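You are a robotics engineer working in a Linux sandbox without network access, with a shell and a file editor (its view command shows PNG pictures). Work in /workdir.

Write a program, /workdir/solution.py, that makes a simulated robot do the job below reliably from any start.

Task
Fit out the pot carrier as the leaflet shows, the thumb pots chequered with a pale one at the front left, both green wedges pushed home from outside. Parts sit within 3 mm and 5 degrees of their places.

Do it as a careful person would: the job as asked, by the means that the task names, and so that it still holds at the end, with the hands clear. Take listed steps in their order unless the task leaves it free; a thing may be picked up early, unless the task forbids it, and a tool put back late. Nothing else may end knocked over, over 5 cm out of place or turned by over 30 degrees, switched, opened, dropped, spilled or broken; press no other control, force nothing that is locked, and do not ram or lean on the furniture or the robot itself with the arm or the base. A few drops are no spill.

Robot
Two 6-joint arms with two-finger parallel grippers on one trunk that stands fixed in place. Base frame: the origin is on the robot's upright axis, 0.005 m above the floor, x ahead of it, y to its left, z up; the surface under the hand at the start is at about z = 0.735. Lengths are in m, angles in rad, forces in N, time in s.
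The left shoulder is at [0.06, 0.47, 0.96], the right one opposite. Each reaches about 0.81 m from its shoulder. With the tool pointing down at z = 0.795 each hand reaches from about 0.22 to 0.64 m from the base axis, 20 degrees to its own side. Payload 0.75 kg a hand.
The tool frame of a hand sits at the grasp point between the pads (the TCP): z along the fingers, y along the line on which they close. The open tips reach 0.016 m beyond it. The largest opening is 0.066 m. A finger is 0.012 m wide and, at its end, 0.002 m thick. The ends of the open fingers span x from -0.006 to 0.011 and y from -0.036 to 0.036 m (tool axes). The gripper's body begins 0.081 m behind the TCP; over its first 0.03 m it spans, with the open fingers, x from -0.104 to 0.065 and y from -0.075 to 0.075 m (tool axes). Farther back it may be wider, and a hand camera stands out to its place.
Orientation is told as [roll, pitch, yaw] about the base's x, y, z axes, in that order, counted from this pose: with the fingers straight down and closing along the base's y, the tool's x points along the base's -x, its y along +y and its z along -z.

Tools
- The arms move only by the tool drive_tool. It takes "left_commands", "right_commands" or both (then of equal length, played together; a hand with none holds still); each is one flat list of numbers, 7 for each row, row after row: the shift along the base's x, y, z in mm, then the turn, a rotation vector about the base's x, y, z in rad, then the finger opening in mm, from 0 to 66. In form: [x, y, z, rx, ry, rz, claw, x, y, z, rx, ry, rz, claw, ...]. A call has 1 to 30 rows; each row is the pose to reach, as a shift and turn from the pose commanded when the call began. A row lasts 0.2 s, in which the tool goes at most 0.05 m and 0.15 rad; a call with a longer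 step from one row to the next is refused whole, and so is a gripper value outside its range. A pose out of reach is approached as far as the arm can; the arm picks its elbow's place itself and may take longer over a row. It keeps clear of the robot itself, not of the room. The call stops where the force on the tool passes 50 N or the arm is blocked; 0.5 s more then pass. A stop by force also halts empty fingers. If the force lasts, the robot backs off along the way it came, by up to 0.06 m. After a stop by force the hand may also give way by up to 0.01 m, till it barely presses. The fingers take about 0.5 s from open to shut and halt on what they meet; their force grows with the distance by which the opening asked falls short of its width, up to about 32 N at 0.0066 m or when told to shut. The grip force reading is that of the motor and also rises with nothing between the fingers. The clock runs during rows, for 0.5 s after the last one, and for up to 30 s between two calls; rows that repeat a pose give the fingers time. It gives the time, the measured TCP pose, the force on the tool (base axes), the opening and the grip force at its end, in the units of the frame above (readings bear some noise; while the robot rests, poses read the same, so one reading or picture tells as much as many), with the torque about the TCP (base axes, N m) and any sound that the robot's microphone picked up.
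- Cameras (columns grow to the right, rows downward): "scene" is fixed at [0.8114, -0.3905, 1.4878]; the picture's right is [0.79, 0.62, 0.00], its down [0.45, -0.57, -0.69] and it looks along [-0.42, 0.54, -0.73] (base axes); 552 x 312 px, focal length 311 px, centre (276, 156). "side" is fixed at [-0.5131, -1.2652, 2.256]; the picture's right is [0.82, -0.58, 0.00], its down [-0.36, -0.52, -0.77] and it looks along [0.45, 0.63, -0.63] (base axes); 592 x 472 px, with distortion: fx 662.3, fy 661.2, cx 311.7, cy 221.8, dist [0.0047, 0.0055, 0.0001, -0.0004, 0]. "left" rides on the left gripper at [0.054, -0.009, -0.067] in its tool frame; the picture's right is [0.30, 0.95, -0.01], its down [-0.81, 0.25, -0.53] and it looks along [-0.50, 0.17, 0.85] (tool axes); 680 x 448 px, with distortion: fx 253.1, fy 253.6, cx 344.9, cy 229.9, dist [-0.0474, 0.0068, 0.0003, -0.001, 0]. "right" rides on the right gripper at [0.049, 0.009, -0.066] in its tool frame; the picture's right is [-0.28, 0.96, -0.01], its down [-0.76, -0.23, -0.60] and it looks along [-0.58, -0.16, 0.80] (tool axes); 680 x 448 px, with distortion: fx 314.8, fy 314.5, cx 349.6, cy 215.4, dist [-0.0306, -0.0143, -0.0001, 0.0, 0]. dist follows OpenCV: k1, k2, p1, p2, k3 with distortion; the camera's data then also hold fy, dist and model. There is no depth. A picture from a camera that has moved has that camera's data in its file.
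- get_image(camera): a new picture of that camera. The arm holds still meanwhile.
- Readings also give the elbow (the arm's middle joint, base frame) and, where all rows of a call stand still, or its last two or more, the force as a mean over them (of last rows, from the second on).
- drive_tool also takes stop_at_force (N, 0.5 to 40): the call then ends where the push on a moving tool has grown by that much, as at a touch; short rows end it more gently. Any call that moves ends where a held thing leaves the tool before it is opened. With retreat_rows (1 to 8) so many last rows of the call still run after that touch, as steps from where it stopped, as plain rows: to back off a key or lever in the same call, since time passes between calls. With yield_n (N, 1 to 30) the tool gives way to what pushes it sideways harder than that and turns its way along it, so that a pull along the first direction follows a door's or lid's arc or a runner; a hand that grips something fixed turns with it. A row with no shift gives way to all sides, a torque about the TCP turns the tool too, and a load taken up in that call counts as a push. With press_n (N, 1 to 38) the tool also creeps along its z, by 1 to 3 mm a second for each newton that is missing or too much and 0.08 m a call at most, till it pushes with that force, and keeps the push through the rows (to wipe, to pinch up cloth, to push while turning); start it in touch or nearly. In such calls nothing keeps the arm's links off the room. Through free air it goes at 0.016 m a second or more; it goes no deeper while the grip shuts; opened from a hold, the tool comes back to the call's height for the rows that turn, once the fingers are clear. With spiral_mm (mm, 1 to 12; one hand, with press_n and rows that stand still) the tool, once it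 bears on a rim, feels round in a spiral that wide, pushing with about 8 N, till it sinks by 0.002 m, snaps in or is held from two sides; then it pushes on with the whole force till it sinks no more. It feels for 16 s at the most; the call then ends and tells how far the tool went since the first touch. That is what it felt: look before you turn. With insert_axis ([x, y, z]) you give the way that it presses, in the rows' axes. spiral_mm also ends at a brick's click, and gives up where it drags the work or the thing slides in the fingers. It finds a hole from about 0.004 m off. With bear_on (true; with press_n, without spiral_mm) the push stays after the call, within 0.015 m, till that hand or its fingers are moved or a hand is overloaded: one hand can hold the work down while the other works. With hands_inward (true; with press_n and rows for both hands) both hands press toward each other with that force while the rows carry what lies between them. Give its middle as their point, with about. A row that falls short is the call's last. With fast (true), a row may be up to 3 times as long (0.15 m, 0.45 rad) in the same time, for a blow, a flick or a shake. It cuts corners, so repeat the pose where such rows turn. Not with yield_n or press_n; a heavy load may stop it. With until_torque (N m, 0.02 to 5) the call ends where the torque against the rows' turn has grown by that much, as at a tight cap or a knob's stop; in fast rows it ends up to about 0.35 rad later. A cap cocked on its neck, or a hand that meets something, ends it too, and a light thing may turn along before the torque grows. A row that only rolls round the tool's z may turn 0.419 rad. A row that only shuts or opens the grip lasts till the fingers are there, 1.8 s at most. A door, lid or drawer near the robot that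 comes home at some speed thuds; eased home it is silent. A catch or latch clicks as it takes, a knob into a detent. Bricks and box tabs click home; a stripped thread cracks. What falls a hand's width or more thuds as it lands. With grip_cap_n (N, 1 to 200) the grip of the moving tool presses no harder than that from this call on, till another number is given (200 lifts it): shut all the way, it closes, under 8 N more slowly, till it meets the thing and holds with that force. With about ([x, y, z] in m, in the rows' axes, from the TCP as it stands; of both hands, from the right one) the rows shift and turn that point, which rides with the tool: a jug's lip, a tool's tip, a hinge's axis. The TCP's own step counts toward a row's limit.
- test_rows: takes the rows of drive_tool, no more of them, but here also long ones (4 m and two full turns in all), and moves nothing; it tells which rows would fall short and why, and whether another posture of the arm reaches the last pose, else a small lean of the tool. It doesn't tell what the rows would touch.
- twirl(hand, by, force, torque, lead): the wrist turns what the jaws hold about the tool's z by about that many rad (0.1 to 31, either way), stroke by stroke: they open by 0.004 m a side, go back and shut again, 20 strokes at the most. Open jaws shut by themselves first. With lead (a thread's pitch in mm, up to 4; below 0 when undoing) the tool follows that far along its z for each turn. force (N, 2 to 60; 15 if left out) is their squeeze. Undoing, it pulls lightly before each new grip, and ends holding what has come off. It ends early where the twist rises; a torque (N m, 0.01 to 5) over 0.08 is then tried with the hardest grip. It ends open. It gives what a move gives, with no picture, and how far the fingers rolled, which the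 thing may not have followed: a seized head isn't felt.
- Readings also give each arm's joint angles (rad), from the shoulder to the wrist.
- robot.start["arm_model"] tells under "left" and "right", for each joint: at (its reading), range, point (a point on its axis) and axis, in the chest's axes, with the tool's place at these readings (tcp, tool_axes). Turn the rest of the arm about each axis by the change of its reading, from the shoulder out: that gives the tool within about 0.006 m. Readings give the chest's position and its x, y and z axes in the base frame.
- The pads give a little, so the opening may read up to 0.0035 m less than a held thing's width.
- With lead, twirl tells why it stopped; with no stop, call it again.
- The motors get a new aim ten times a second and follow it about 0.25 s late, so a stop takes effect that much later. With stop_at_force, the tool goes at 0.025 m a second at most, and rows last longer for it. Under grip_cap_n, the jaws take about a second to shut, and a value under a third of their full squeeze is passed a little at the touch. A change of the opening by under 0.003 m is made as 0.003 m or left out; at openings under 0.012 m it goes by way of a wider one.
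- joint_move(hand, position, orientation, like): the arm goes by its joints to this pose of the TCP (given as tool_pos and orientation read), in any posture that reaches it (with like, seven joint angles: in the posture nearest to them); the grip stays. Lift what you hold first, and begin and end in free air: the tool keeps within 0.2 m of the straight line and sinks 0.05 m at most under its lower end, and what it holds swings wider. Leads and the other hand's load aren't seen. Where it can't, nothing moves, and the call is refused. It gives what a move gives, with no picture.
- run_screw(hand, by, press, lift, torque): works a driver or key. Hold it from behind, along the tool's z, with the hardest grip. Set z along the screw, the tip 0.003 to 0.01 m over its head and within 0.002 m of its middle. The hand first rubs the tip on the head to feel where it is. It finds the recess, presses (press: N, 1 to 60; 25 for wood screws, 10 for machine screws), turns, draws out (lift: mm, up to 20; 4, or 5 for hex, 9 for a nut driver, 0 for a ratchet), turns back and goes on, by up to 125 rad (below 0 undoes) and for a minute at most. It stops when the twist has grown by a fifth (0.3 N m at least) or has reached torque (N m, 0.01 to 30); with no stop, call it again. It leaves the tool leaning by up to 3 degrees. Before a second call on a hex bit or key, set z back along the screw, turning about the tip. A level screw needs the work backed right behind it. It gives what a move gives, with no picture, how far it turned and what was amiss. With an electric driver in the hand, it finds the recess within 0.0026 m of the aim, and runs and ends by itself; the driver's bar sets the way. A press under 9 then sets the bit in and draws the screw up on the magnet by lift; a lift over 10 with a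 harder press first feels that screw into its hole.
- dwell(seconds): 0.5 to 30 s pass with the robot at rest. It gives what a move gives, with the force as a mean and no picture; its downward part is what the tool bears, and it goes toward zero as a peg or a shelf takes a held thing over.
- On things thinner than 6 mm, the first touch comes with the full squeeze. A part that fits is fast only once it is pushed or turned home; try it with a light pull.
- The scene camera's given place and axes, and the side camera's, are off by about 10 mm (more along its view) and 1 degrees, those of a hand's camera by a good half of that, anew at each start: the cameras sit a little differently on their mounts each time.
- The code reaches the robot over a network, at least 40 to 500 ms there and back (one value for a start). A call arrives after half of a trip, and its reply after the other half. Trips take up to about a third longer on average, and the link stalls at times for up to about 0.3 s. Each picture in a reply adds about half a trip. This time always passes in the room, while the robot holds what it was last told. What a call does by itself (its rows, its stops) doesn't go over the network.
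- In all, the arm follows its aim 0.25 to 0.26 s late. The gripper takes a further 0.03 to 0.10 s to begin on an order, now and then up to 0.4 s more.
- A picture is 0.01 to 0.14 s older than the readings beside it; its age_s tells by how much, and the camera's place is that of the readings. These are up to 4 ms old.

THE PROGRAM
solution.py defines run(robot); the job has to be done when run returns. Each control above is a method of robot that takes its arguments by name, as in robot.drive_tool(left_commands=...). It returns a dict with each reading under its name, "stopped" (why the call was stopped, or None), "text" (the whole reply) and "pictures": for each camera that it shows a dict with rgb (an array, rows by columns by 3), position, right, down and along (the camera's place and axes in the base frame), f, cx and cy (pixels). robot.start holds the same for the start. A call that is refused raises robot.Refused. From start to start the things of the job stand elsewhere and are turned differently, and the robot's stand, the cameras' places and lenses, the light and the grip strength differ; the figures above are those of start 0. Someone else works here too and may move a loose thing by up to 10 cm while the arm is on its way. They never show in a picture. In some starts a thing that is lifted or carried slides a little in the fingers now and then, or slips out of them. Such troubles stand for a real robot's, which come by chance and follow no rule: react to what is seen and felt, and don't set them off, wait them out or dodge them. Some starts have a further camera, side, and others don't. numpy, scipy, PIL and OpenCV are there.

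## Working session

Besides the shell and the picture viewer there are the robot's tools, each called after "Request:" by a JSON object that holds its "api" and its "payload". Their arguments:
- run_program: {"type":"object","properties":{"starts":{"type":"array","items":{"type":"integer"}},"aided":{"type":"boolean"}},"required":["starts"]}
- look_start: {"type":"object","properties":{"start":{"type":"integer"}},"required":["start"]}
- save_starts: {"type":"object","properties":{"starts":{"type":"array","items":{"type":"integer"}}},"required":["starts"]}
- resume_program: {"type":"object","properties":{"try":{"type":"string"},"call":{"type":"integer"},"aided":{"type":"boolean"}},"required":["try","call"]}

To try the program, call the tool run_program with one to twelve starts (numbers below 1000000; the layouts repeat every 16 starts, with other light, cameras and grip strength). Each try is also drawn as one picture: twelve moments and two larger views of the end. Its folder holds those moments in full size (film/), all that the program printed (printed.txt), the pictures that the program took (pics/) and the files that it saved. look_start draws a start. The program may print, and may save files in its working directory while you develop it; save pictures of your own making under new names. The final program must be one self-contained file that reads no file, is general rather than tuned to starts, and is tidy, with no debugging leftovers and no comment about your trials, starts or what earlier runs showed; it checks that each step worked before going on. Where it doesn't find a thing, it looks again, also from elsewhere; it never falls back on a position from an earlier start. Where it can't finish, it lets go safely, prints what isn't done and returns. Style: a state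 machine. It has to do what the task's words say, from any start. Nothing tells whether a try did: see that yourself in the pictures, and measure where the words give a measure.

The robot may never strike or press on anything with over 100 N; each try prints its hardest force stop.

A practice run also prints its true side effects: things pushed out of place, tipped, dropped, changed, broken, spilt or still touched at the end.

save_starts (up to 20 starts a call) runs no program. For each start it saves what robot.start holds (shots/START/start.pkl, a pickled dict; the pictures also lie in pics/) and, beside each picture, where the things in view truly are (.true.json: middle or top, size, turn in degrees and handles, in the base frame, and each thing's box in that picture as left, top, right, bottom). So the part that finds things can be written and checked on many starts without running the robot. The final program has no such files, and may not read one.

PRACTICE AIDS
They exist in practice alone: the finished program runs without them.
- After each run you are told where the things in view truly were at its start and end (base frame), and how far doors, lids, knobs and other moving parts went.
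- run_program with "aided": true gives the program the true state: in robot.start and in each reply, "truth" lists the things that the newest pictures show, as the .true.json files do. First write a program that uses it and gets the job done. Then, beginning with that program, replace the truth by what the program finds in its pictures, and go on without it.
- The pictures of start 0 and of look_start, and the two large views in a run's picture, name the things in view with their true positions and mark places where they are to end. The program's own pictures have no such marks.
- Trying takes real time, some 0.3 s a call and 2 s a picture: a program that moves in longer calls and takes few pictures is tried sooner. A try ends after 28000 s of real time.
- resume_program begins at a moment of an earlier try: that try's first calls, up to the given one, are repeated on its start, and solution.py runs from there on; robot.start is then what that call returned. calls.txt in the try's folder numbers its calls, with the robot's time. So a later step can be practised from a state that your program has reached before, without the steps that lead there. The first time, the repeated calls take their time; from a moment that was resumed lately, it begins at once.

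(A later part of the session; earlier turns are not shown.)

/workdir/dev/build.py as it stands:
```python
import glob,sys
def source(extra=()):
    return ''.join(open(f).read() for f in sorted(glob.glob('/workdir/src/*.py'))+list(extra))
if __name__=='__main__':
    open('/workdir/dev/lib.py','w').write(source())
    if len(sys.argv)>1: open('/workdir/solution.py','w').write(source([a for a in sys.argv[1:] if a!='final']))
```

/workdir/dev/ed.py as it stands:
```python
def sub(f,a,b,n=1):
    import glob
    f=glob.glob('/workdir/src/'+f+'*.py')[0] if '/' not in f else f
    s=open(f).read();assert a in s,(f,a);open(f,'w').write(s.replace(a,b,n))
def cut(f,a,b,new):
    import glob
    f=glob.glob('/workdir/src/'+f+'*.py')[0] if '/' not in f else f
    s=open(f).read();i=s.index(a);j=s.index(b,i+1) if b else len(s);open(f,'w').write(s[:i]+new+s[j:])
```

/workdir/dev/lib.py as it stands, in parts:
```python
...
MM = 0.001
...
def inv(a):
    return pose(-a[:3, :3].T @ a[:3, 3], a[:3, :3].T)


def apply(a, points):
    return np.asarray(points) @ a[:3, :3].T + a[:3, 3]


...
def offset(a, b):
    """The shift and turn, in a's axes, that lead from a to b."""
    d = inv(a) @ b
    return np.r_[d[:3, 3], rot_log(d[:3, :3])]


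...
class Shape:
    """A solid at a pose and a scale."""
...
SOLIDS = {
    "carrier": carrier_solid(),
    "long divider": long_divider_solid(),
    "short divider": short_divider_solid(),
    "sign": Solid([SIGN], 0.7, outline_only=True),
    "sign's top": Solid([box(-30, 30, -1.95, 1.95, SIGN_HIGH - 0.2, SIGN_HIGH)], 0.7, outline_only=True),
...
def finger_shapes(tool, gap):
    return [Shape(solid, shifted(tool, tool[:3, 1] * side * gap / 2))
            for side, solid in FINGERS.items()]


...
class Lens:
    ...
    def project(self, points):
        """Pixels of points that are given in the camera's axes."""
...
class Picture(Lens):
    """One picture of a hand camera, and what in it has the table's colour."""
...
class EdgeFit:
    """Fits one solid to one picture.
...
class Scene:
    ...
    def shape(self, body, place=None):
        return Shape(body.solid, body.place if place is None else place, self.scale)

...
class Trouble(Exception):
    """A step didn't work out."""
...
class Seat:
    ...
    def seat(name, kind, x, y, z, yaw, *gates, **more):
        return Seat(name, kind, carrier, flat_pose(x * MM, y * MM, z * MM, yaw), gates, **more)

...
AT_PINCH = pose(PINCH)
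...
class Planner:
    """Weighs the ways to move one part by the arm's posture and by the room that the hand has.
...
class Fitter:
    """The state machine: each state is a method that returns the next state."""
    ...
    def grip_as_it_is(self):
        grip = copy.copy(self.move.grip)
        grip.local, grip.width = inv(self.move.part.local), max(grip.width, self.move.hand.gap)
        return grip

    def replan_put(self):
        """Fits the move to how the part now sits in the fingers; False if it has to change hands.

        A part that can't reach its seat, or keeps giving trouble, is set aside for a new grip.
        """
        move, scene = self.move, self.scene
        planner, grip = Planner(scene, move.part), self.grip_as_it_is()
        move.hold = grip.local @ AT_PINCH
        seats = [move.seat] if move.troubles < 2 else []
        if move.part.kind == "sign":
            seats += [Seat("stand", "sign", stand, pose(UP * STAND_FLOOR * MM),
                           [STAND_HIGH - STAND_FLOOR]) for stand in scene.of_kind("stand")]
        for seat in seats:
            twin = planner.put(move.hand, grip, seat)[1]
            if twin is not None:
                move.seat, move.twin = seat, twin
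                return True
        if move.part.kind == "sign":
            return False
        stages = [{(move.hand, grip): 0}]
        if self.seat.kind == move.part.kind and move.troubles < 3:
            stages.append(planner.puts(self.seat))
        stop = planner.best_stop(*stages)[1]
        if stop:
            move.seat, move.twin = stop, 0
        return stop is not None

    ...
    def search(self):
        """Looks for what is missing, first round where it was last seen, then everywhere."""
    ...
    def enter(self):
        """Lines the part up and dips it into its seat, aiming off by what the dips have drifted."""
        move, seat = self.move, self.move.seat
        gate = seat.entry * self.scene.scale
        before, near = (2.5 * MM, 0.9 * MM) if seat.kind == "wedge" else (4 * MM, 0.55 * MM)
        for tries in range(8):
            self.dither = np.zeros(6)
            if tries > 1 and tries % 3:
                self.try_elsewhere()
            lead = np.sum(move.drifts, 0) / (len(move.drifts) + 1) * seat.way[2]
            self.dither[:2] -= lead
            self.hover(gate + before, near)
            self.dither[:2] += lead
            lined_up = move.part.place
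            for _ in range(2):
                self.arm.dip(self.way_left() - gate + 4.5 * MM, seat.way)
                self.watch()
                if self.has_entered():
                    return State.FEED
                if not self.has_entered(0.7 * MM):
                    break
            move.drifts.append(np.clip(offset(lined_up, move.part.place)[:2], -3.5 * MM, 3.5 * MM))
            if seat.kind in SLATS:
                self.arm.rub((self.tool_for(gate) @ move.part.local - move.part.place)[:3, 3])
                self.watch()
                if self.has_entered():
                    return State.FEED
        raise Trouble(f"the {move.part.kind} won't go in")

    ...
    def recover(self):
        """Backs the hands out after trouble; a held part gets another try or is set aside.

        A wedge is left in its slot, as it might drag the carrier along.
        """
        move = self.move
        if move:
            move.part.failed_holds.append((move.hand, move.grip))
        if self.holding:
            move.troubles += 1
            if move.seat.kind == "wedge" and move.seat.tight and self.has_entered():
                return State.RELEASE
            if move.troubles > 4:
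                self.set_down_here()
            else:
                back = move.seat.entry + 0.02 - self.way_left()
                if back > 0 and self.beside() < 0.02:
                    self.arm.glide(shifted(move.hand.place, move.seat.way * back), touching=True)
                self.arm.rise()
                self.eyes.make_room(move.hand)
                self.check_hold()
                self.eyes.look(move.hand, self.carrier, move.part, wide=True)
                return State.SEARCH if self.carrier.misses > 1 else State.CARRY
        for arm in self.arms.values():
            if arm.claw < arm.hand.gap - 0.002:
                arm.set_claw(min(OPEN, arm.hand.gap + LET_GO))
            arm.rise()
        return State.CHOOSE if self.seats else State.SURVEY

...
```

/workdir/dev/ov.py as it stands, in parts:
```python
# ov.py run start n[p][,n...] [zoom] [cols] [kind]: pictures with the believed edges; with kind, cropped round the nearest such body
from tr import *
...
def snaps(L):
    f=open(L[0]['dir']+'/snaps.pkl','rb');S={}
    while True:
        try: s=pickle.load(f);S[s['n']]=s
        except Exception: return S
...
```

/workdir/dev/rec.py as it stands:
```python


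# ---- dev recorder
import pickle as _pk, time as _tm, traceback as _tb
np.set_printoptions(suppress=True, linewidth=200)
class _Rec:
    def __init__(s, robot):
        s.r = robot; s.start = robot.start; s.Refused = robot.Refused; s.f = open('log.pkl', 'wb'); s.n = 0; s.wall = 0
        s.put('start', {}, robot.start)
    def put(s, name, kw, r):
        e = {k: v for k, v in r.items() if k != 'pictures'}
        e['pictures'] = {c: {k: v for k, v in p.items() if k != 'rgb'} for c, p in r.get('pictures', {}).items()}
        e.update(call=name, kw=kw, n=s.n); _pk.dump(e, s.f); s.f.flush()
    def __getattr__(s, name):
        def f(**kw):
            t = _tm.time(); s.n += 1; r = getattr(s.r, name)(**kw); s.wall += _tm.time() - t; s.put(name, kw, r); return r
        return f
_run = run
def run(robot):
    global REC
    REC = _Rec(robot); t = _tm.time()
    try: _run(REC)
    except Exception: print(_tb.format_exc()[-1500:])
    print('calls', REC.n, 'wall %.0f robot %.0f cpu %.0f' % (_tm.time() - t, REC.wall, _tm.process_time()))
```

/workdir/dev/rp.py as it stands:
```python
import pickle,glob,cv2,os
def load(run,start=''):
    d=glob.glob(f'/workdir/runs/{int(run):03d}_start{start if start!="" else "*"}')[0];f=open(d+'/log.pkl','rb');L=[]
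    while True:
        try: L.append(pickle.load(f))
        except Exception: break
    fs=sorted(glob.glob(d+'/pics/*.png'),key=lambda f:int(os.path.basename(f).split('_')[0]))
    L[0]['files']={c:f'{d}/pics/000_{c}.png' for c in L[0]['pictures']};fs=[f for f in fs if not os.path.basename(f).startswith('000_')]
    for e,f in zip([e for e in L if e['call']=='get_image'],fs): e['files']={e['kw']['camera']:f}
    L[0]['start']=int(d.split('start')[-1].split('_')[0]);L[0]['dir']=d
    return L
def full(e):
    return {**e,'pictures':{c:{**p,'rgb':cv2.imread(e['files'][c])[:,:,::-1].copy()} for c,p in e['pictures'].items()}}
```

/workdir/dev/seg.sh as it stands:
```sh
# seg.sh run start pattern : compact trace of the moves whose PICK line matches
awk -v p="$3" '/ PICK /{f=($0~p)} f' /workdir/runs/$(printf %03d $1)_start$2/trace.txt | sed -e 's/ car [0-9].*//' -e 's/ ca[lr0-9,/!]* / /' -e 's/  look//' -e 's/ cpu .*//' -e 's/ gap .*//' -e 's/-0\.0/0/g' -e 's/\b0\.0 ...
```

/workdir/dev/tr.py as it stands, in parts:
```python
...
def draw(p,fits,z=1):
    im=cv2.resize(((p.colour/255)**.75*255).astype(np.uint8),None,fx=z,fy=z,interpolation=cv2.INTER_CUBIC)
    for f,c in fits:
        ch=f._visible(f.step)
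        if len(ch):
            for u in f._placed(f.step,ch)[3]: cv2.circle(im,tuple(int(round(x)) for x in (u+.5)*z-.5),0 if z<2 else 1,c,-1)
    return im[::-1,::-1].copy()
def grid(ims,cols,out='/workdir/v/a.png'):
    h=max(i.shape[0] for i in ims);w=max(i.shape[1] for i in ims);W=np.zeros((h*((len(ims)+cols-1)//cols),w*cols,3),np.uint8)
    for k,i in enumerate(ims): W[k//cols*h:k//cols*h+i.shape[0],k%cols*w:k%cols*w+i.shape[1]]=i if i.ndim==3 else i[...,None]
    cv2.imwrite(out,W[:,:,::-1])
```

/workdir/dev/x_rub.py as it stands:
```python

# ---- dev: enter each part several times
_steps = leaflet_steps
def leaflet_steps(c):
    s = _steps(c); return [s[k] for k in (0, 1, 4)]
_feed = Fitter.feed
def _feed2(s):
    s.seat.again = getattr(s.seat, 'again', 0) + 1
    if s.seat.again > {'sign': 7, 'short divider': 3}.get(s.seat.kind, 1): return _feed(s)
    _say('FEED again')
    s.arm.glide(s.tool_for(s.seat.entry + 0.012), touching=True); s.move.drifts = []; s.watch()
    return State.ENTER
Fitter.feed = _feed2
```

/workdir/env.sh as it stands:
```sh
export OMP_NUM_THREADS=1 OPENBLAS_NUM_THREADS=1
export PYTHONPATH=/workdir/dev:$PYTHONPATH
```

Request:
{"api": "run_program", "payload": {"starts": [111,115,98,109], "aided": true}}

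```text
start 111: the program ran to its end; ended at 839 s after 524 calls; force stops 0; side effects: none; picture: runs/027_start111/film.png
truly, at the start (base frame, m): pot carrier middle [0.452, 0.135, 0.816], turned -94.0 degrees; long divider middle [0.574, 0.419, 0.757], turned -110.0 degrees; black sign middle [0.305, 0.464, 0.773], turned -96.0 degrees; short divider middle [0.566, 0.122, 0.757], turned -93.0 degrees; short divider middle [0.266, 0.255, 0.757], turned -100.0 degrees; short divider middle [0.352, 0.571, 0.757], turned 128.0 degrees; pale thumb pot middle [0.261, -0.087, 0.775], turned -114.0 degrees; dark thumb pot middle [0.422, -0.135, 0.775], turned -149.0 degrees; dark thumb pot middle [0.398, -0.075, 0.775], turned -152.0 degrees; pale thumb pot middle [0.336, -0.154, 0.775], turned -95.0 degrees; pale thumb pot middle [0.474, -0.054, 0.775], turned -111.0 degrees; dark thumb pot middle [0.245, 0.005, 0.775], turned -96.0 degrees; dark thumb pot middle [0.533, -0.159, 0.775], turned -87.0 degrees; pale thumb pot middle [0.589, -0.079, 0.775], turned 64.0 degrees; carrier handle middle [0.338, 0.17, 0.749], turned -94.0 degrees; locking wedge middle [0.299, 0.19, 0.747], turned -74.0 degrees
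truly, at the end (base frame, m): pot carrier middle [0.432, 0.145, 0.816], turned -95.0 degrees; long divider middle [0.436, 0.145, 0.764], turned 85.0 degrees; black sign middle [0.371, 0.15, 0.776], turned -95.0 degrees; short divider middle [0.566, 0.122, 0.757], turned -93.0 degrees; short divider middle [0.436, 0.144, 0.764], turned -5.0 degrees; short divider middle [0.352, 0.571, 0.757], turned 128.0 degrees; pale thumb pot middle [0.261, -0.087, 0.775], turned -114.0 degrees; dark thumb pot middle [0.422, -0.135, 0.775], turned -149.0 degrees; dark thumb pot middle [0.398, -0.075, 0.775], turned -152.0 degrees; pale thumb pot middle [0.336, -0.154, 0.775], turned -95.0 degrees; pale thumb pot middle [0.474, -0.054, 0.775], turned -111.0 degrees; dark thumb pot middle [0.245, 0.005, 0.775], turned -96.0 degrees; dark thumb pot middle [0.533, -0.159, 0.775], turned -87.0 degrees; pale thumb pot middle [0.589, -0.079, 0.775], turned 64.0 degrees; carrier handle middle [0.338, 0.17, 0.749], turned -94.0 degrees; locking wedge middle [0.299, 0.19, 0.747], turned -74.0 degrees
enter: the sign has slid in the fingers
enter: the sign has slid in the fingers
The pot carrier is fitted out.
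calls 524 wall 910 robot 826 cpu 69

start 115: the program ran to its end; ended at 822 s after 474 calls; force stops 0; side effects: none; picture: runs/027_start115/film.png
truly, at the start (base frame, m): pot carrier middle [0.5, 0.206, 0.815], turned 77.0 degrees; long divider middle [0.456, 0.4, 0.756], turned -7.0 degrees; black sign middle [0.3, 0.487, 0.769], turned -97.0 degrees; short divider middle [0.461, 0.445, 0.756], turned -7.0 degrees; short divider middle [0.532, 0.526, 0.752], turned -95.0 degrees; short divider middle [0.348, 0.59, 0.752], turned 60.0 degrees; pale thumb pot middle [0.278, -0.003, 0.771], turned -102.0 degrees; dark thumb pot middle [0.242, -0.129, 0.771], turned -70.0 degrees; dark thumb pot middle [0.354, -0.117, 0.771], turned 132.0 degrees; pale thumb pot middle [0.52, -0.094, 0.771], turned -116.0 degrees; pale thumb pot middle [0.416, 0.02, 0.771], turned -85.0 degrees; dark thumb pot middle [0.438, -0.108, 0.771], turned -112.0 degrees; dark thumb pot middle [0.354, -0.018, 0.771], turned -102.0 degrees; pale thumb pot middle [0.515, -0.178, 0.771], turned -109.0 degrees; carrier handle middle [0.356, 0.206, 0.743], turned -107.0 degrees; locking wedge middle [0.289, 0.331, 0.741], turned -84.0 degrees
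truly, at the end (base frame, m): pot carrier middle [0.484, 0.211, 0.815], turned 79.0 degrees; long divider middle [0.48, 0.212, 0.76], turned -101.0 degrees; black sign middle [0.257, 0.495, 0.739], turned -91.0 degrees; short divider middle [0.48, 0.211, 0.76], turned -11.0 degrees; short divider middle [0.532, 0.526, 0.752], turned -95.0 degrees; short divider middle [0.348, 0.59, 0.752], turned 60.0 degrees; pale thumb pot middle [0.278, -0.003, 0.771], turned -102.0 degrees; dark thumb pot middle [0.242, -0.129, 0.771], turned -70.0 degrees; dark thumb pot middle [0.354, -0.117, 0.771], turned 132.0 degrees; pale thumb pot middle [0.52, -0.094, 0.771], turned -116.0 degrees; pale thumb pot middle [0.416, 0.02, 0.771], turned -85.0 degrees; dark thumb pot middle [0.438, -0.108, 0.771], turned -112.0 degrees; dark thumb pot middle [0.354, -0.018, 0.771], turned -102.0 degrees; pale thumb pot middle [0.515, -0.178, 0.771], turned -109.0 degrees; carrier handle middle [0.356, 0.206, 0.743], turned -107.0 degrees; locking wedge middle [0.289, 0.331, 0.741], turned -84.0 degrees
enter: the sign has slid in the fingers
enter: the sign has slid in the fingers
enter: the sign has slid in the fingers
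enter: the sign has slid in the fingers
enter: the sign has slid in the fingers
There is no way left to fit the sign.
Not done: sign
calls 474 wall 887 robot 749 cpu 124

start 98: the program ran to its end; ended at 960 s after 619 calls; force stops 0; side effects: none; picture: runs/027_start98/film.png
truly, at the start (base frame, m): pot carrier middle [0.471, 0.221, 0.825], turned -118.0 degrees; long divider middle [0.45, 0.425, 0.767], turned -7.0 degrees; black sign middle [0.294, 0.512, 0.78], turned -97.0 degrees; short divider middle [0.393, 0.476, 0.766], turned 176.0 degrees; short divider middle [0.615, 0.488, 0.763], turned -145.0 degrees; short divider middle [0.381, 0.587, 0.763], turned 114.0 degrees; pale thumb pot middle [0.554, -0.124, 0.782], turned -104.0 degrees; dark thumb pot middle [0.244, -0.094, 0.782], turned -140.0 degrees; dark thumb pot middle [0.347, -0.032, 0.782], turned -96.0 degrees; pale thumb pot middle [0.327, -0.11, 0.782], turned 168.0 degrees; pale thumb pot middle [0.409, -0.037, 0.782], turned -98.0 degrees; dark thumb pot middle [0.351, 0.036, 0.782], turned -110.0 degrees; dark thumb pot middle [0.246, 0.006, 0.782], turned -74.0 degrees; pale thumb pot middle [0.517, 0.051, 0.782], turned -83.0 degrees; carrier handle middle [0.325, 0.226, 0.754], turned -99.0 degrees; locking wedge middle [0.267, 0.285, 0.753], turned -94.0 degrees
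truly, at the end (base frame, m): pot carrier middle [0.457, 0.234, 0.825], turned -116.0 degrees; long divider middle [0.462, 0.231, 0.771], turned 64.0 degrees; black sign middle [0.4, 0.262, 0.784], turned 64.0 degrees; short divider middle [0.393, 0.476, 0.766], turned 176.0 degrees; short divider middle [0.462, 0.231, 0.771], turned 154.0 degrees; short divider middle [0.381, 0.587, 0.763], turned 114.0 degrees; pale thumb pot middle [0.554, -0.124, 0.782], turned -104.0 degrees; dark thumb pot middle [0.244, -0.094, 0.782], turned -140.0 degrees; dark thumb pot middle [0.347, -0.032, 0.782], turned -96.0 degrees; pale thumb pot middle [0.327, -0.11, 0.782], turned 168.0 degrees; pale thumb pot middle [0.409, -0.037, 0.782], turned -98.0 degrees; dark thumb pot middle [0.351, 0.036, 0.782], turned -110.0 degrees; dark thumb pot middle [0.246, 0.006, 0.782], turned -74.0 degrees; pale thumb pot middle [0.517, 0.051, 0.782], turned -83.0 degrees; carrier handle middle [0.32, 0.227, 0.754], turned -101.0 degrees; locking wedge middle [0.267, 0.285, 0.753], turned -94.0 degrees
The pot carrier is fitted out.
calls 619 wall 1073 robot 982 cpu 77

start 109: the program ran to its end; ended at 1544 s after 953 calls; force stops 0; side effects: carrier sign on the floor; picture: runs/027_start109/film.png
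truly, at the start (base frame, m): pot carrier middle [0.442, 0.177, 0.823], turned -90.0 degrees; long divider middle [0.44, 0.575, 0.761], turned 8.0 degrees; black sign middle [0.273, 0.483, 0.777], turned -94.0 degrees; short divider middle [0.287, 0.319, 0.761], turned -98.0 degrees; short divider middle [0.577, 0.341, 0.761], turned 107.0 degrees; short divider middle [0.443, 0.538, 0.765], turned -4.0 degrees; pale thumb pot middle [0.326, -0.1, 0.78], turned -6.0 degrees; dark thumb pot middle [0.265, -0.158, 0.78], turned -100.0 degrees; dark thumb pot middle [0.286, -0.044, 0.78], turned -75.0 degrees; pale thumb pot middle [0.356, -0.017, 0.78], turned -100.0 degrees; pale thumb pot middle [0.441, -0.055, 0.78], turned 15.0 degrees; dark thumb pot middle [0.569, 0.013, 0.78], turned -118.0 degrees; dark thumb pot middle [0.54, -0.133, 0.78], turned -80.0 degrees; pale thumb pot middle [0.515, -0.065, 0.78], turned -78.0 degrees; carrier handle middle [0.328, 0.212, 0.752], turned -93.0 degrees; locking wedge middle [0.269, 0.219, 0.751], turned -120.0 degrees
truly, at the end (base frame, m): pot carrier middle [0.43, 0.193, 0.823], turned -94.0 degrees; long divider middle [0.435, 0.193, 0.769], turned 86.0 degrees; black sign middle [-0.125, 0.552, 0.008], turned -77.0 degrees; short divider middle [0.287, 0.319, 0.761], turned -98.0 degrees; short divider middle [0.435, 0.193, 0.769], turned 176.0 degrees; short divider middle [0.443, 0.538, 0.765], turned -4.0 degrees; pale thumb pot middle [0.326, -0.1, 0.78], turned -6.0 degrees; dark thumb pot middle [0.265, -0.158, 0.78], turned -100.0 degrees; dark thumb pot middle [0.286, -0.044, 0.78], turned -75.0 degrees; pale thumb pot middle [0.356, -0.017, 0.78], turned -100.0 degrees; pale thumb pot middle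 [0.441, -0.055, 0.78], turned 15.0 degrees; dark thumb pot middle [0.569, 0.013, 0.78], turned -118.0 degrees; dark thumb pot middle [0.54, -0.133, 0.78], turned -80.0 degrees; pale thumb pot middle [0.515, -0.065, 0.78], turned -78.0 degrees; carrier handle middle [0.328, 0.212, 0.752], turned -93.0 degrees; locking wedge middle [0.269, 0.219, 0.751], turned -120.0 degrees
enter: the sign has slid in the fingers
enter: the sign has slid in the fingers
enter: the sign has slid in the fingers
carry: the sign has slid in the fingers
carry: the sign has slid in the fingers
enter: the sign has slid in the fingers
enter: the sign has slid in the fingers
enter: the sign has slid in the fingers
enter: the sign has slid in the fingers
enter: the sign has slid in the fingers
enter: the sign has slid in the fingers
enter: the sign has slid in the fingers
enter: the sign has slid in the fingers
recover: the sign is not in the fingers
There is no way left to fit the sign.
Not done: sign
calls 953 wall 1596 robot 1431 cpu 153
```

```bash
cd /workdir && . env.sh && cat > dev/rubs.py <<'E'
import glob,re,sys
for d in sorted(glob.glob('/workdir/runs/%03d_start*'%int(sys.argv[1]))):
    o=d.split('start')[-1]+' '
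    for l in open(d+'/trace.txt'):
        t=l.split()
        if t[1]=='PICK' and re.search('divider|sign',l): o+=' %s:'%('si' if 'sign' in l else 'lo' if 'long' in l else 'sh')
        elif t[1]=='PICK': break
        o+={'dip':'d','rub':'R','FEED':'+' ,'TROUBLE':'!','NOTE':'N'}.get(t[1],'') if not (t[1]=='FEED' and o[-1]=='+') else ''
    print(o)
E
python3 dev/rubs.py 27; bash dev/seg.sh 27 109 "PICK sign" | grep -v moved | head -48 | cut -c1-110
```

```text
109  lo:d+d+ sh:d+d+d+d+ si:d+dRdR!dRdR!NNdRdR!NNN!NN! si:dR!dR!dR!dR!dRdRdRdR+dR!d+dRdR!NdR!Nd+dRd!!
111  lo:dR+d+ sh:d+dR+dR+d+ si:d+dRdR+d+dR+dRd+dRdRd+dR!dRdR+dRdR!Nd+ si:dRdRdRdR+N si:+
115  lo:d+dR+ sh:d+dR+dR+dR+ si:dRd+dRdR!dR!NdRd!NdRdRd!Nd+d+ddR!
98  lo:dR+d+ sh:dR+dR+d+dR+ si:dRdRdRdRd+d+dRdR+dRdRdRd+dRdRdRdRdRd+d+d+dRdRdRdRdR+
159 PICK sign -> sign left at [.277 .485 .749] x 0 tilt 20 slack 0 open 30
163  l si88/192 tool[49.7 -2.5 -138.3 | -.7 -.6 -1.0]
164 GRIP
165  l st100/232 si92/345 tool[11.6 3.0 -30.6 | .5 -.4 .6]
167  l st100/178 si90/356 tool[8.2 1.5 -21.6 | 0 -.2 -.1]
169  l st93/209 si81/365 tool[.4 -1.3 .2 | -.1 -.2 -.2]
170 LIFT
172  l si75/196 [307.3 102.4 35.6 | .6 -.4 -4.5] in[-.8 -.1 -1.1 | 0 -.1 -.2]
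172 CARRY
175  l si87/190 [-2.2 .3 157.4 | -3.3 4.3 -.7] in[-.2 -.1 .2 | 0 4.0 -.1]
175 CARRY
177  l si71/184 [1.1 1.7 168.8 | -.9 .2 -.4] in[-.2 -.1 0 | -.1 3.9 -.1]
182  l sil91/109,r95/147 [.4 -1.6 49.9 | -.5 -3.9 -.4] in[-.8 0 -.6 | -.2 .1 .1]
182 ENTER
189  l sil89/143,r91/146 [.1 -.1 33.8 | 0 .2 -.2] in[-.7 0 -.2 | -.2 .4 .2]
189   dip
192  l sil84/168,r92/130 [.1 -.4 26.8 | .2 .1 -.3] in[-.7 0 -.4 | -.4 .3 .1]
192 FEED again
195  l sil94/109,r83/145 [-1.0 -1.2 40.2 | 0 0 .3] in[-.6 0 -.6 | -.5 .1 .1]
195 ENTER
199  l sil95/106,r93/146 [0 -.4 33.6 | 0 -.2 .2] in[-.7 0 -.3 | -.5 .1 .1]
199   dip
202  l sil94/105,r92/144 [.7 -.1 29.8 | .4 2.1 .1] in[-.6 .1 -.3 | -.5 2.6 0]
202   rub
205  l sil91/107,r95/137 [2.4 -1.1 28.0 | .8 6.5 -.2] in[-.3 .1 -.9 | -.7 7.1 0]
209  l sir94/147,l66/181 [.4 -.2 35.8 | 0 .4 0] in[-.2 .1 -1.1 | -.8 7.5 .1]
209   dip
212  l sil70/177,r90/146 [1.1 1.5 29.8 | .2 -1.6 .1] in[-.3 .1 -1.0 | -.8 5.6 .1]
212   rub
215  l sil82/168,r95/122 [-3.3 .1 22.9 | .2 -14.4 1.1] in[.3 .1 -2.2 | -1.0 -7.9 -.1]
215 TROUBLE the sign has slid in the fingers
215 RECOVER
220  l si62/205 [-1.6 1.6 175.9 | 0 -14.3 1.7] in[.3 .1 -2.2 | -1.0 -7.9 -.1]
220 CARRY
222  l si85/205 [1.9 0 172.6 | .2 0 .2] in[.3 .1 -2.2 | -1.0 -7.9 -.1]
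227  l sil86/205,r93/145 [-3.4 -1.1 51.8 | .3 -.1 -.1] in[.2 .1 -2.0 | -1.1 -8.1 -.1]
227 ENTER
234  l sil87/190,r91/148 [-1.3 -.6 30.8 | 0 .4 0] in[-2.0 .1 2.2 | -1.1 -8.2 -.1]
239  l sil86/180,r93/148 [-1.1 -1.0 33.8 | .1 0 .1] in[-2.0 .1 2.2 | -1.2 -8.3 -.1]
239   dip
242  l sil84/180,r89/147 [-1.1 -.9 30.7 | .3 .1 0] in[-2.0 .1 2.1 | -1.2 -8.1 -.1]
242   rub
245  l sir94/137,l87/186 [2.2 -.8 28.5 | .7 5.2 0] in[-1.4 .1 1.5 | -1.3 -2.6 -.1]
249  l sil81/183,r91/150 [.1 .1 33.5 | -.2 .2 .5] in[-1.4 .1 1.6 | -1.3 -2.4 0]
252  l sil88/142,r83/147 [-.2 -.5 34.6 | 0 .6 .3] in[-1.4 .2 1.5 | -1.3 -1.9 -.1]
252   dip
255  l sil84/142,r91/148 [.8 .2 30.1 | .2 1.6 .4] in[-1.3 .2 1.5 | -1.2 -.8 -.1]
255   rub
```

```bash
cd /workdir && . env.sh && cat > dev/rubs2.py <<'E'
import glob,re,sys,numpy as np
for d in sorted(glob.glob('/workdir/runs/%03d_start*'%int(sys.argv[1]))):
    last=None;ev='other';D={}
    for l in open(d+'/trace.txt'):
        t=l.split()
        if t[1] in('dip','rub','FEED'): ev=t[1]
        m=re.search(r' car (\S+) (\S+)',l)
        if m:
            c=np.array([float(m[1]),float(m[2])])
            if last is not None: D.setdefault(ev,[]).append(c-last)
            last=c;ev='other'
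    print(d[-8:],*['%s n%d sum %s max %.1f'%(k,len(v),np.sum(v,0).round(1),np.linalg.norm(v,axis=1).max()) for k,v in sorted(D.items())],sep=' | ')
E
python3 dev/rubs2.py 27; bash dev/seg.sh 27 98 "PICK sign" | grep -v moved | grep -B1 -A3 " dip" | grep -v "^--" | sed 's/si[lr0-9,/]* //' | head -50 | cut -c1-90
```

```text
start109 | FEED n9 sum [-0.6  0.1] max 0.4 | dip n23 sum [-0.3  0. ] max 0.1 | other n81 sum [-4.2  2.7] max 1.0 | rub n17 sum [-6.5 13. ] max 6.8
start111 | FEED n16 sum [-0.8 -2.1] max 0.8 | dip n25 sum [0.  0.3] max 0.2 | other n54 sum [-2.6 -1.7] max 0.4 | rub n18 sum [-16.8  13.3] max 3.7
start115 | FEED n7 sum [-0.7 -0.3] max 0.4 | dip n13 sum [ 0.6 -0.5] max 0.6 | other n34 sum [-1.9 -0.1] max 0.7 | rub n8 sum [-13.    5.2] max 4.2
_start98 | FEED n14 sum [-2.1  1.1] max 0.5 | dip n31 sum [0.4 0.5] max 0.6 | other n81 sum [4.2 3.4] max 12.4 | rub n23 sum [-16.8   7.9] max 3.7
213  l [.8 .3 36.0 | .3 .1 .1] in[-.3 0 .7 | -.3 .2 0]
213   dip
216  l [.8 1.1 31.0 | .5 .1 -.1] in[-.3 0 .7 | -.2 .3 0]
216   rub
219  l [.5 .7 30.8 | 1.1 -.1 .1] in[-.3 0 .7 | -.2 .3 0]
233  l [.5 -1.9 35.3 | .1 .1 .1] in[-.4 0 .7 | -.3 .1 0]
233   dip
236  l [.9 .7 31.1 | .5 -.1 .7] in[-.3 .1 1.1 | -.1 -.1 -.2]
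236   rub
239  l [.5 .8 30.4 | 1.0 -.4 .2] in[-.3 0 .8 | -.1 0 -.1]
251  l [-.3 -.9 36.0 | .3 0 -.5] in[-.5 0 3.3 | -.3 -.3 0]
251   dip
254  l [.2 0 31.2 | .6 .2 .2] in[-.5 0 3.6 | -.1 0 -.2]
254   rub
257  l [-.2 .6 30.5 | 1.0 .1 -.2] in[-.4 0 3.4 | 0 .1 -.1]
268  l [.3 -.3 35.0 | .2 0 0] in[-.4 0 3.1 | -.2 -.1 -.1]
268   dip
271  l [.5 1.1 30.6 | .6 -.1 -.2] in[-.4 0 3.1 | -.1 0 0]
271   rub
274  l [.2 .8 30.3 | 1.0 -.4 .1] in[-.5 0 3.0 | -.1 -.2 0]
281  l [-1.1 -.4 34.7 | .1 -.8 .6] in[-.5 0 3.1 | -.2 -1.2 -.1]
281   dip
284  l [-.8 .4 25.8 | .3 -.7 .6] in[-.5 0 3.2 | -.2 -1.1 0]
284 FEED again
287  l [.4 -1.5 40.4 | .2 -.3 .3] in[-.5 0 3.2 | -.2 -1.2 0]
300  l [-.9 .5 35.4 | .5 -.1 .2] in[-.4 0 3.0 | -.3 -1.3 0]
300   dip
303  l [-.8 .7 25.8 | .5 -.1 .1] in[-.4 0 3.1 | -.4 -1.2 0]
303 FEED again
306  l [.1 -2.2 42.2 | .1 0 0] in[-.4 0 3.1 | -.4 -1.2 .1]
309  l [-.2 .4 36.0 | .2 0 -.1] in[-.4 .1 3.0 | -.4 -1.3 0]
309   dip
312  l [.1 2.6 31.4 | .7 -.2 .7] in[-.2 0 3.2 | -.3 -1.4 -.2]
312   rub
315  l [.5 1.5 31.3 | 1.3 .8 .5] in[-.3 0 3.0 | -.3 -.3 -.2]
326  l [-.6 -.3 34.5 | .2 .1 -.1] in[-.3 0 3.0 | -.4 -.2 0]
326   dip
329  l [-.3 .2 30.9 | .4 .4 .6] in[-.6 0 3.5 | -.2 .1 -.2]
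329   rub
332  l [-.1 -.8 22.8 | -.3 .6 .1] in[-.5 0 3.4 | -.3 .2 -.2]
349  l [.3 .6 35.4 | -.1 .1 0] in[-.3 0 2.9 | -.4 .2 -.1]
349   dip
352  l [.7 3.1 31.6 | .3 -.5 .8] in[-.2 .1 3.2 | -.3 -.3 -.3]
352   rub
355  l [.8 1.8 31.5 | 1.0 .7 -.1] in[-.2 0 3.0 | -.3 1.0 -.1]
370  l [.1 -.8 34.7 | .1 -.2 .1] in[-.2 0 3.0 | -.5 1.1 .1]
370   dip
373  l [.3 .4 30.8 | .4 -.2 -.2] in[-.2 0 3.0 | -.4 1.1 .1]
373   rub
376  l [.1 .8 30.2 | .8 -.5 .1] in[-.3 0 3.0 | -.4 1.0 .1]
```

```bash
cd /workdir && . env.sh; cat > dev/ovz.py <<'E'
# ovz.py run start n,.. zoom : crops round the sign holder
from ov import *
L=rp.load(sys.argv[1],sys.argv[2]);S=snaps(L);ims=[];z=float(sys.argv[4])
for a in sys.argv[3].split(','):
    n=int(a);e=L[n];c=e['kw']['camera'];p=Picture(rp.full(e)['pictures'][c]);s=S[n];F=[]
    sh=[Shape(SOLIDS[k],inv(s['camera'])@T,s['scale']) for k,T,_ in s['bodies']];fi=[(x,0) for T,g in s['hands'].values() for x in finger_shapes(inv(s['camera'])@T,g)]
    for (k,T,seen),me in zip(s['bodies'],sh):
        if k in('sign','carrier'): F.append((EdgeFit(p,SOLIDS[k],me.place,s['scale'],[(x,0) for x in sh if x is not me]+fi,None if k=='sign' else (abs(SOLIDS[k].points[:,0])<.045)&(SOLIDS[k].points[:,1]<-.05)),(0,255,255) if k=='carrier' else (255,0,0)))
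        if k=='carrier': mid=apply(me.place,np.array([0,-70,39])*MM*s['scale'])
    im=draw(p,F,z);u=(p.size-p.project(mid))*z;x,y=np.clip(u-(450,130),0,np.array(im.shape[1::-1])-(900,260)).astype(int);im=im[y:y+260,x:x+900].copy()
    cv2.putText(im,str(n)+c[0],(3,15),0,.5,(255,255,0));ims.append(im)
grid(ims,1)
E
cd dev; python3 ovz.py 27 98 251,254,284 7
```

```text
(no output)
```

View /workdir/v/a.png

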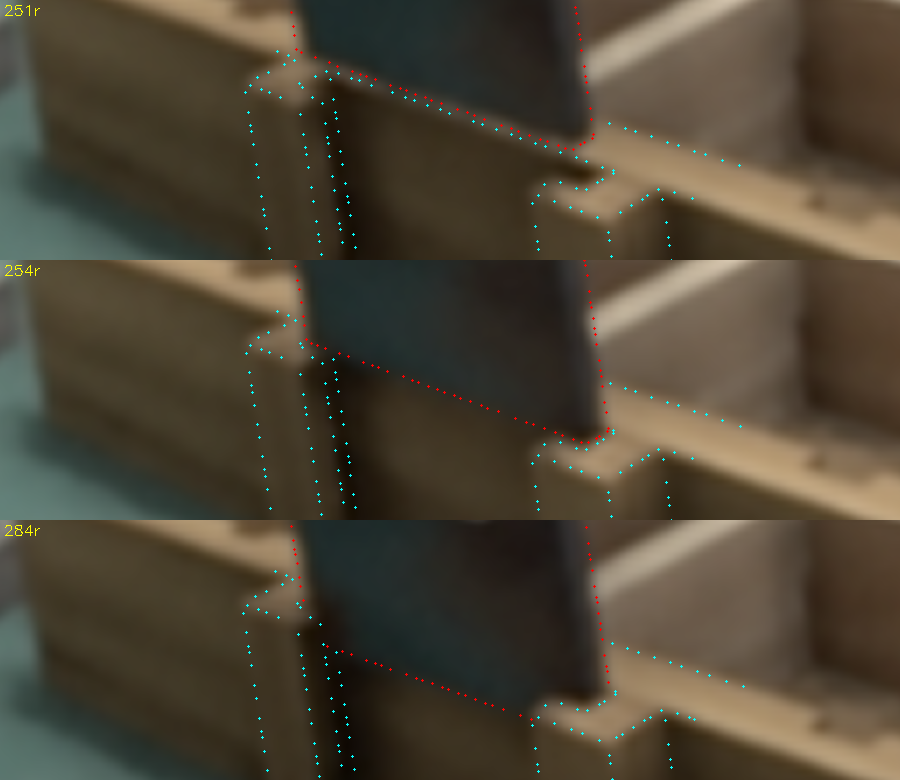

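```bash
cd /workdir && . env.sh && rm -r src && cp -r dev/src_run026 src && sed -i "/_wrap(Arm, 'rub'/d" dev/hooks.py && python3 - <<'E'
from ed import *
cut('i_','''        A part that can't reach its seat, or keeps''','''        stages = [{(move.hand''','''        A part that can't reach its seat, or keeps giving trouble, is set aside for a new grip.
        """
        move = self.move
        planner, grip = Planner(self.scene, move.part), self.grip_as_it_is()
        move.hold, is_sign = grip.local @ AT_PINCH, move.part.kind == "sign"
        twin = planner.put(move.hand, grip, move.seat)[1]
        if twin is not None and (move.troubles % 4 < 3 if is_sign else move.troubles < 2):
            move.twin = twin
            return True
        if is_sign:
            return False
''')
sub('i_','''            if move.troubles > 4:''','''            if move.troubles > (10 if move.part.kind == "sign" else 4):''')
sub('i_','''            lined_up = move.part.place
''','''            lined_up, hold = move.part.place, move.part.local
''')
sub('i_','''            move.drifts.append(np.clip(offset(lined_up, move.part.place)[:2], -3.5 * MM, 3.5 * MM))
''','''            drift = offset(lined_up, move.hand.place @ hold)[:2]
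            swing = offset(hold, move.part.local)[:2]
            move.drifts.append(np.clip(drift, -3.5 * MM, 3.5 * MM) + np.clip(swing, -MM, MM))
''')
E
grep -n "STAND_FLOOR\|STAND_HIGH\|\"stand\"" src/*.py | cut -c1-150; python3 dev/build.py; sed -i 's/s\[k\] for k in (0, 1, 4)/s[k] for k in (4,)/' dev/x_rub.py; cat >> dev/x_rub.py <<'E'
_enter = Fitter.enter
def _enter2(s):
    if getattr(s.seat, 'again', 0) in (2, 5) and getattr(s.seat, 'forced', 0) != s.seat.again:
        s.seat.forced = s.seat.again; s.move.troubles = 2; raise Trouble('forced')
    return _enter(s)
Fitter.enter = _enter2
E
python3 dev/build.py dev/hooks.py dev/x_rub.py dev/rec.py
```

```text
src/b_parts.py:15:STAND_HIGH, STAND_FLOOR, SIGN_HIGH = 15.7, 4.0, 55.8
src/b_parts.py:84:STAND = box(-47.5, 47.5, -12, 12, 0, STAND_HIGH)
src/b_parts.py:93:    "stand": Solid([STAND], outline_only=True),
src/b_parts.py:94:    "sign in stand": Solid([STAND, SIGN + UP * STAND_FLOOR], outline_only=True),
src/e_search.py:236:    others = scene.shapes(scene.of_kind("stand") if kind == "sign" else ())
src/h_eyes.py:30:    if body.kind == "stand":
src/h_eyes.py:32:    if body.parent.kind == "stand":
src/h_eyes.py:131:                if kind == "sign" and not scene.of_kind("stand"):
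src/h_eyes.py:133:                        stand.kind = "stand"
src/h_eyes.py:134:                        scene.add(kind, shifted(stand.place, UP * STAND_FLOOR * MM),
```

Request:
{"api": "run_program", "payload": {"starts": [111,115,98,109], "aided": true}}

```text
start 111: the program ran to its end; ended at 1306 s after 906 calls; force stops 0; side effects: none; picture: runs/028_start111/film.png
truly, at the start (base frame, m): pot carrier middle [0.452, 0.135, 0.816], turned -94.0 degrees; long divider middle [0.574, 0.419, 0.757], turned -110.0 degrees; black sign middle [0.305, 0.464, 0.773], turned -96.0 degrees; short divider middle [0.566, 0.122, 0.757], turned -93.0 degrees; short divider middle [0.266, 0.255, 0.757], turned -100.0 degrees; short divider middle [0.352, 0.571, 0.757], turned 128.0 degrees; pale thumb pot middle [0.261, -0.087, 0.775], turned -114.0 degrees; dark thumb pot middle [0.422, -0.135, 0.775], turned -149.0 degrees; dark thumb pot middle [0.398, -0.075, 0.775], turned -152.0 degrees; pale thumb pot middle [0.336, -0.154, 0.775], turned -95.0 degrees; pale thumb pot middle [0.474, -0.054, 0.775], turned -111.0 degrees; dark thumb pot middle [0.245, 0.005, 0.775], turned -96.0 degrees; dark thumb pot middle [0.533, -0.159, 0.775], turned -87.0 degrees; pale thumb pot middle [0.589, -0.079, 0.775], turned 64.0 degrees; carrier handle middle [0.338, 0.17, 0.749], turned -94.0 degrees; locking wedge middle [0.299, 0.19, 0.747], turned -74.0 degrees
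truly, at the end (base frame, m): pot carrier middle [0.443, 0.137, 0.816], turned -95.0 degrees; long divider middle [0.574, 0.419, 0.757], turned -110.0 degrees; black sign middle [0.381, 0.142, 0.776], turned 85.0 degrees; short divider middle [0.566, 0.122, 0.757], turned -93.0 degrees; short divider middle [0.266, 0.255, 0.757], turned -100.0 degrees; short divider middle [0.352, 0.571, 0.757], turned 128.0 degrees; pale thumb pot middle [0.261, -0.087, 0.775], turned -114.0 degrees; dark thumb pot middle [0.422, -0.135, 0.775], turned -149.0 degrees; dark thumb pot middle [0.398, -0.075, 0.775], turned -152.0 degrees; pale thumb pot middle [0.336, -0.154, 0.775], turned -95.0 degrees; pale thumb pot middle [0.474, -0.054, 0.775], turned -111.0 degrees; dark thumb pot middle [0.245, 0.005, 0.775], turned -96.0 degrees; dark thumb pot middle [0.533, -0.159, 0.775], turned -87.0 degrees; pale thumb pot middle [0.589, -0.079, 0.775], turned 64.0 degrees; carrier handle middle [0.338, 0.17, 0.749], turned -94.0 degrees; locking wedge middle [0.299, 0.19, 0.747], turned -74.0 degrees
enter: forced
enter: forced
enter: the sign won't go in
enter: the sign won't go in
enter: the sign won't go in
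enter: the sign won't go in
enter: the sign won't go in
enter: the sign won't go in
The pot carrier is fitted out.
calls 906 wall 1568 robot 1485 cpu 76

start 115: the program ran to its end; ended at 1216 s after 795 calls; force stops 0; side effects: none; picture: runs/028_start115/film.png
truly, at the start (base frame, m): pot carrier middle [0.5, 0.206, 0.815], turned 77.0 degrees; long divider middle [0.456, 0.4, 0.756], turned -7.0 degrees; black sign middle [0.3, 0.487, 0.769], turned -97.0 degrees; short divider middle [0.461, 0.445, 0.756], turned -7.0 degrees; short divider middle [0.532, 0.526, 0.752], turned -95.0 degrees; short divider middle [0.348, 0.59, 0.752], turned 60.0 degrees; pale thumb pot middle [0.278, -0.003, 0.771], turned -102.0 degrees; dark thumb pot middle [0.242, -0.129, 0.771], turned -70.0 degrees; dark thumb pot middle [0.354, -0.117, 0.771], turned 132.0 degrees; pale thumb pot middle [0.52, -0.094, 0.771], turned -116.0 degrees; pale thumb pot middle [0.416, 0.02, 0.771], turned -85.0 degrees; dark thumb pot middle [0.438, -0.108, 0.771], turned -112.0 degrees; dark thumb pot middle [0.354, -0.018, 0.771], turned -102.0 degrees; pale thumb pot middle [0.515, -0.178, 0.771], turned -109.0 degrees; carrier handle middle [0.356, 0.206, 0.743], turned -107.0 degrees; locking wedge middle [0.289, 0.331, 0.741], turned -84.0 degrees
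truly, at the end (base frame, m): pot carrier middle [0.487, 0.208, 0.815], turned 78.0 degrees; long divider middle [0.456, 0.4, 0.756], turned -7.0 degrees; black sign middle [0.551, 0.194, 0.773], turned 78.0 degrees; short divider middle [0.461, 0.445, 0.756], turned -7.0 degrees; short divider middle [0.532, 0.526, 0.752], turned -95.0 degrees; short divider middle [0.348, 0.59, 0.752], turned 60.0 degrees; pale thumb pot middle [0.278, -0.003, 0.771], turned -102.0 degrees; dark thumb pot middle [0.242, -0.129, 0.771], turned -70.0 degrees; dark thumb pot middle [0.354, -0.117, 0.771], turned 132.0 degrees; pale thumb pot middle [0.52, -0.094, 0.771], turned -116.0 degrees; pale thumb pot middle [0.416, 0.02, 0.771], turned -85.0 degrees; dark thumb pot middle [0.438, -0.108, 0.771], turned -112.0 degrees; dark thumb pot middle [0.354, -0.018, 0.771], turned -102.0 degrees; pale thumb pot middle [0.515, -0.178, 0.771], turned -109.0 degrees; carrier handle middle [0.356, 0.206, 0.743], turned -107.0 degrees; locking wedge middle [0.289, 0.331, 0.741], turned -84.0 degrees
enter: forced
enter: forced
enter: the sign won't go in
enter: the sign won't go in
The pot carrier is fitted out.
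calls 795 wall 1407 robot 1330 cpu 69

start 98: the program ran to its end; ended at 676 s after 445 calls; force stops 0; side effects: none; picture: runs/028_start98/film.png
truly, at the start (base frame, m): pot carrier middle [0.471, 0.221, 0.825], turned -118.0 degrees; long divider middle [0.45, 0.425, 0.767], turned -7.0 degrees; black sign middle [0.294, 0.512, 0.78], turned -97.0 degrees; short divider middle [0.393, 0.476, 0.766], turned 176.0 degrees; short divider middle [0.615, 0.488, 0.763], turned -145.0 degrees; short divider middle [0.381, 0.587, 0.763], turned 114.0 degrees; pale thumb pot middle [0.554, -0.124, 0.782], turned -104.0 degrees; dark thumb pot middle [0.244, -0.094, 0.782], turned -140.0 degrees; dark thumb pot middle [0.347, -0.032, 0.782], turned -96.0 degrees; pale thumb pot middle [0.327, -0.11, 0.782], turned 168.0 degrees; pale thumb pot middle [0.409, -0.037, 0.782], turned -98.0 degrees; dark thumb pot middle [0.351, 0.036, 0.782], turned -110.0 degrees; dark thumb pot middle [0.246, 0.006, 0.782], turned -74.0 degrees; pale thumb pot middle [0.517, 0.051, 0.782], turned -83.0 degrees; carrier handle middle [0.325, 0.226, 0.754], turned -99.0 degrees; locking wedge middle [0.267, 0.285, 0.753], turned -94.0 degrees
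truly, at the end (base frame, m): pot carrier middle [0.469, 0.221, 0.825], turned -117.0 degrees; long divider middle [0.45, 0.425, 0.767], turned -7.0 degrees; black sign middle [0.412, 0.25, 0.784], turned 63.0 degrees; short divider middle [0.393, 0.476, 0.766], turned 176.0 degrees; short divider middle [0.615, 0.488, 0.763], turned -145.0 degrees; short divider middle [0.381, 0.587, 0.763], turned 114.0 degrees; pale thumb pot middle [0.554, -0.124, 0.782], turned -104.0 degrees; dark thumb pot middle [0.244, -0.094, 0.782], turned -140.0 degrees; dark thumb pot middle [0.347, -0.032, 0.782], turned -96.0 degrees; pale thumb pot middle [0.327, -0.11, 0.782], turned 168.0 degrees; pale thumb pot middle [0.409, -0.037, 0.782], turned -98.0 degrees; dark thumb pot middle [0.351, 0.036, 0.782], turned -110.0 degrees; dark thumb pot middle [0.246, 0.006, 0.782], turned -74.0 degrees; pale thumb pot middle [0.517, 0.051, 0.782], turned -83.0 degrees; carrier handle middle [0.325, 0.226, 0.754], turned -99.0 degrees; locking wedge middle [0.267, 0.285, 0.753], turned -94.0 degrees
enter: the sign won't go in
enter: forced
enter: forced
The pot carrier is fitted out.
calls 445 wall 793 robot 734 cpu 49

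start 109: the program ran to its end; ended at 1581 s after 1188 calls; force stops 0; side effects: none; picture: runs/028_start109/film.png
truly, at the start (base frame, m): pot carrier middle [0.442, 0.177, 0.823], turned -90.0 degrees; long divider middle [0.44, 0.575, 0.761], turned 8.0 degrees; black sign middle [0.273, 0.483, 0.777], turned -94.0 degrees; short divider middle [0.287, 0.319, 0.761], turned -98.0 degrees; short divider middle [0.577, 0.341, 0.761], turned 107.0 degrees; short divider middle [0.443, 0.538, 0.765], turned -4.0 degrees; pale thumb pot middle [0.326, -0.1, 0.78], turned -6.0 degrees; dark thumb pot middle [0.265, -0.158, 0.78], turned -100.0 degrees; dark thumb pot middle [0.286, -0.044, 0.78], turned -75.0 degrees; pale thumb pot middle [0.356, -0.017, 0.78], turned -100.0 degrees; pale thumb pot middle [0.441, -0.055, 0.78], turned 15.0 degrees; dark thumb pot middle [0.569, 0.013, 0.78], turned -118.0 degrees; dark thumb pot middle [0.54, -0.133, 0.78], turned -80.0 degrees; pale thumb pot middle [0.515, -0.065, 0.78], turned -78.0 degrees; carrier handle middle [0.328, 0.212, 0.752], turned -93.0 degrees; locking wedge middle [0.269, 0.219, 0.751], turned -120.0 degrees
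truly, at the end (base frame, m): pot carrier middle [0.429, 0.178, 0.823], turned -91.0 degrees; long divider middle [0.44, 0.575, 0.761], turned 8.0 degrees; black sign middle [0.365, 0.178, 0.781], turned -91.0 degrees; short divider middle [0.287, 0.319, 0.761], turned -98.0 degrees; short divider middle [0.577, 0.341, 0.761], turned 107.0 degrees; short divider middle [0.443, 0.538, 0.765], turned -4.0 degrees; pale thumb pot middle [0.326, -0.1, 0.78], turned -6.0 degrees; dark thumb pot middle [0.265, -0.158, 0.78], turned -100.0 degrees; dark thumb pot middle [0.286, -0.044, 0.78], turned -75.0 degrees; pale thumb pot middle [0.356, -0.017, 0.78], turned -100.0 degrees; pale thumb pot middle [0.441, -0.055, 0.78], turned 15.0 degrees; dark thumb pot middle [0.569, 0.013, 0.78], turned -118.0 degrees; dark thumb pot middle [0.54, -0.133, 0.78], turned -80.0 degrees; pale thumb pot middle [0.515, -0.065, 0.78], turned -78.0 degrees; carrier handle middle [0.328, 0.212, 0.752], turned -93.0 degrees; locking wedge middle [0.269, 0.219, 0.751], turned -120.0 degrees
carry: the sign has slid in the fingers
enter: the sign has slid in the fingers
enter: the sign has slid in the fingers
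enter: forced
enter: forced
grip: the sign has moved
carry: the sign has slid in the fingers
carry: the sign has slid in the fingers
carry: the sign has slid in the fingers
enter: the sign has slid in the fingers
enter: the sign has slid in the fingers
enter: the sign won't go in
enter: the sign has slid in the fingers
enter: the sign has slid in the fingers
enter: the sign won't go in
hand_over: the other hand can't take the sign over
enter: the sign won't go in
enter: the sign won't go in
enter: the sign has slid in the fingers
hand_over: the other hand can't take the sign over
The pot carrier is fitted out.
calls 1188 wall 2001 robot 1897 cpu 99
```

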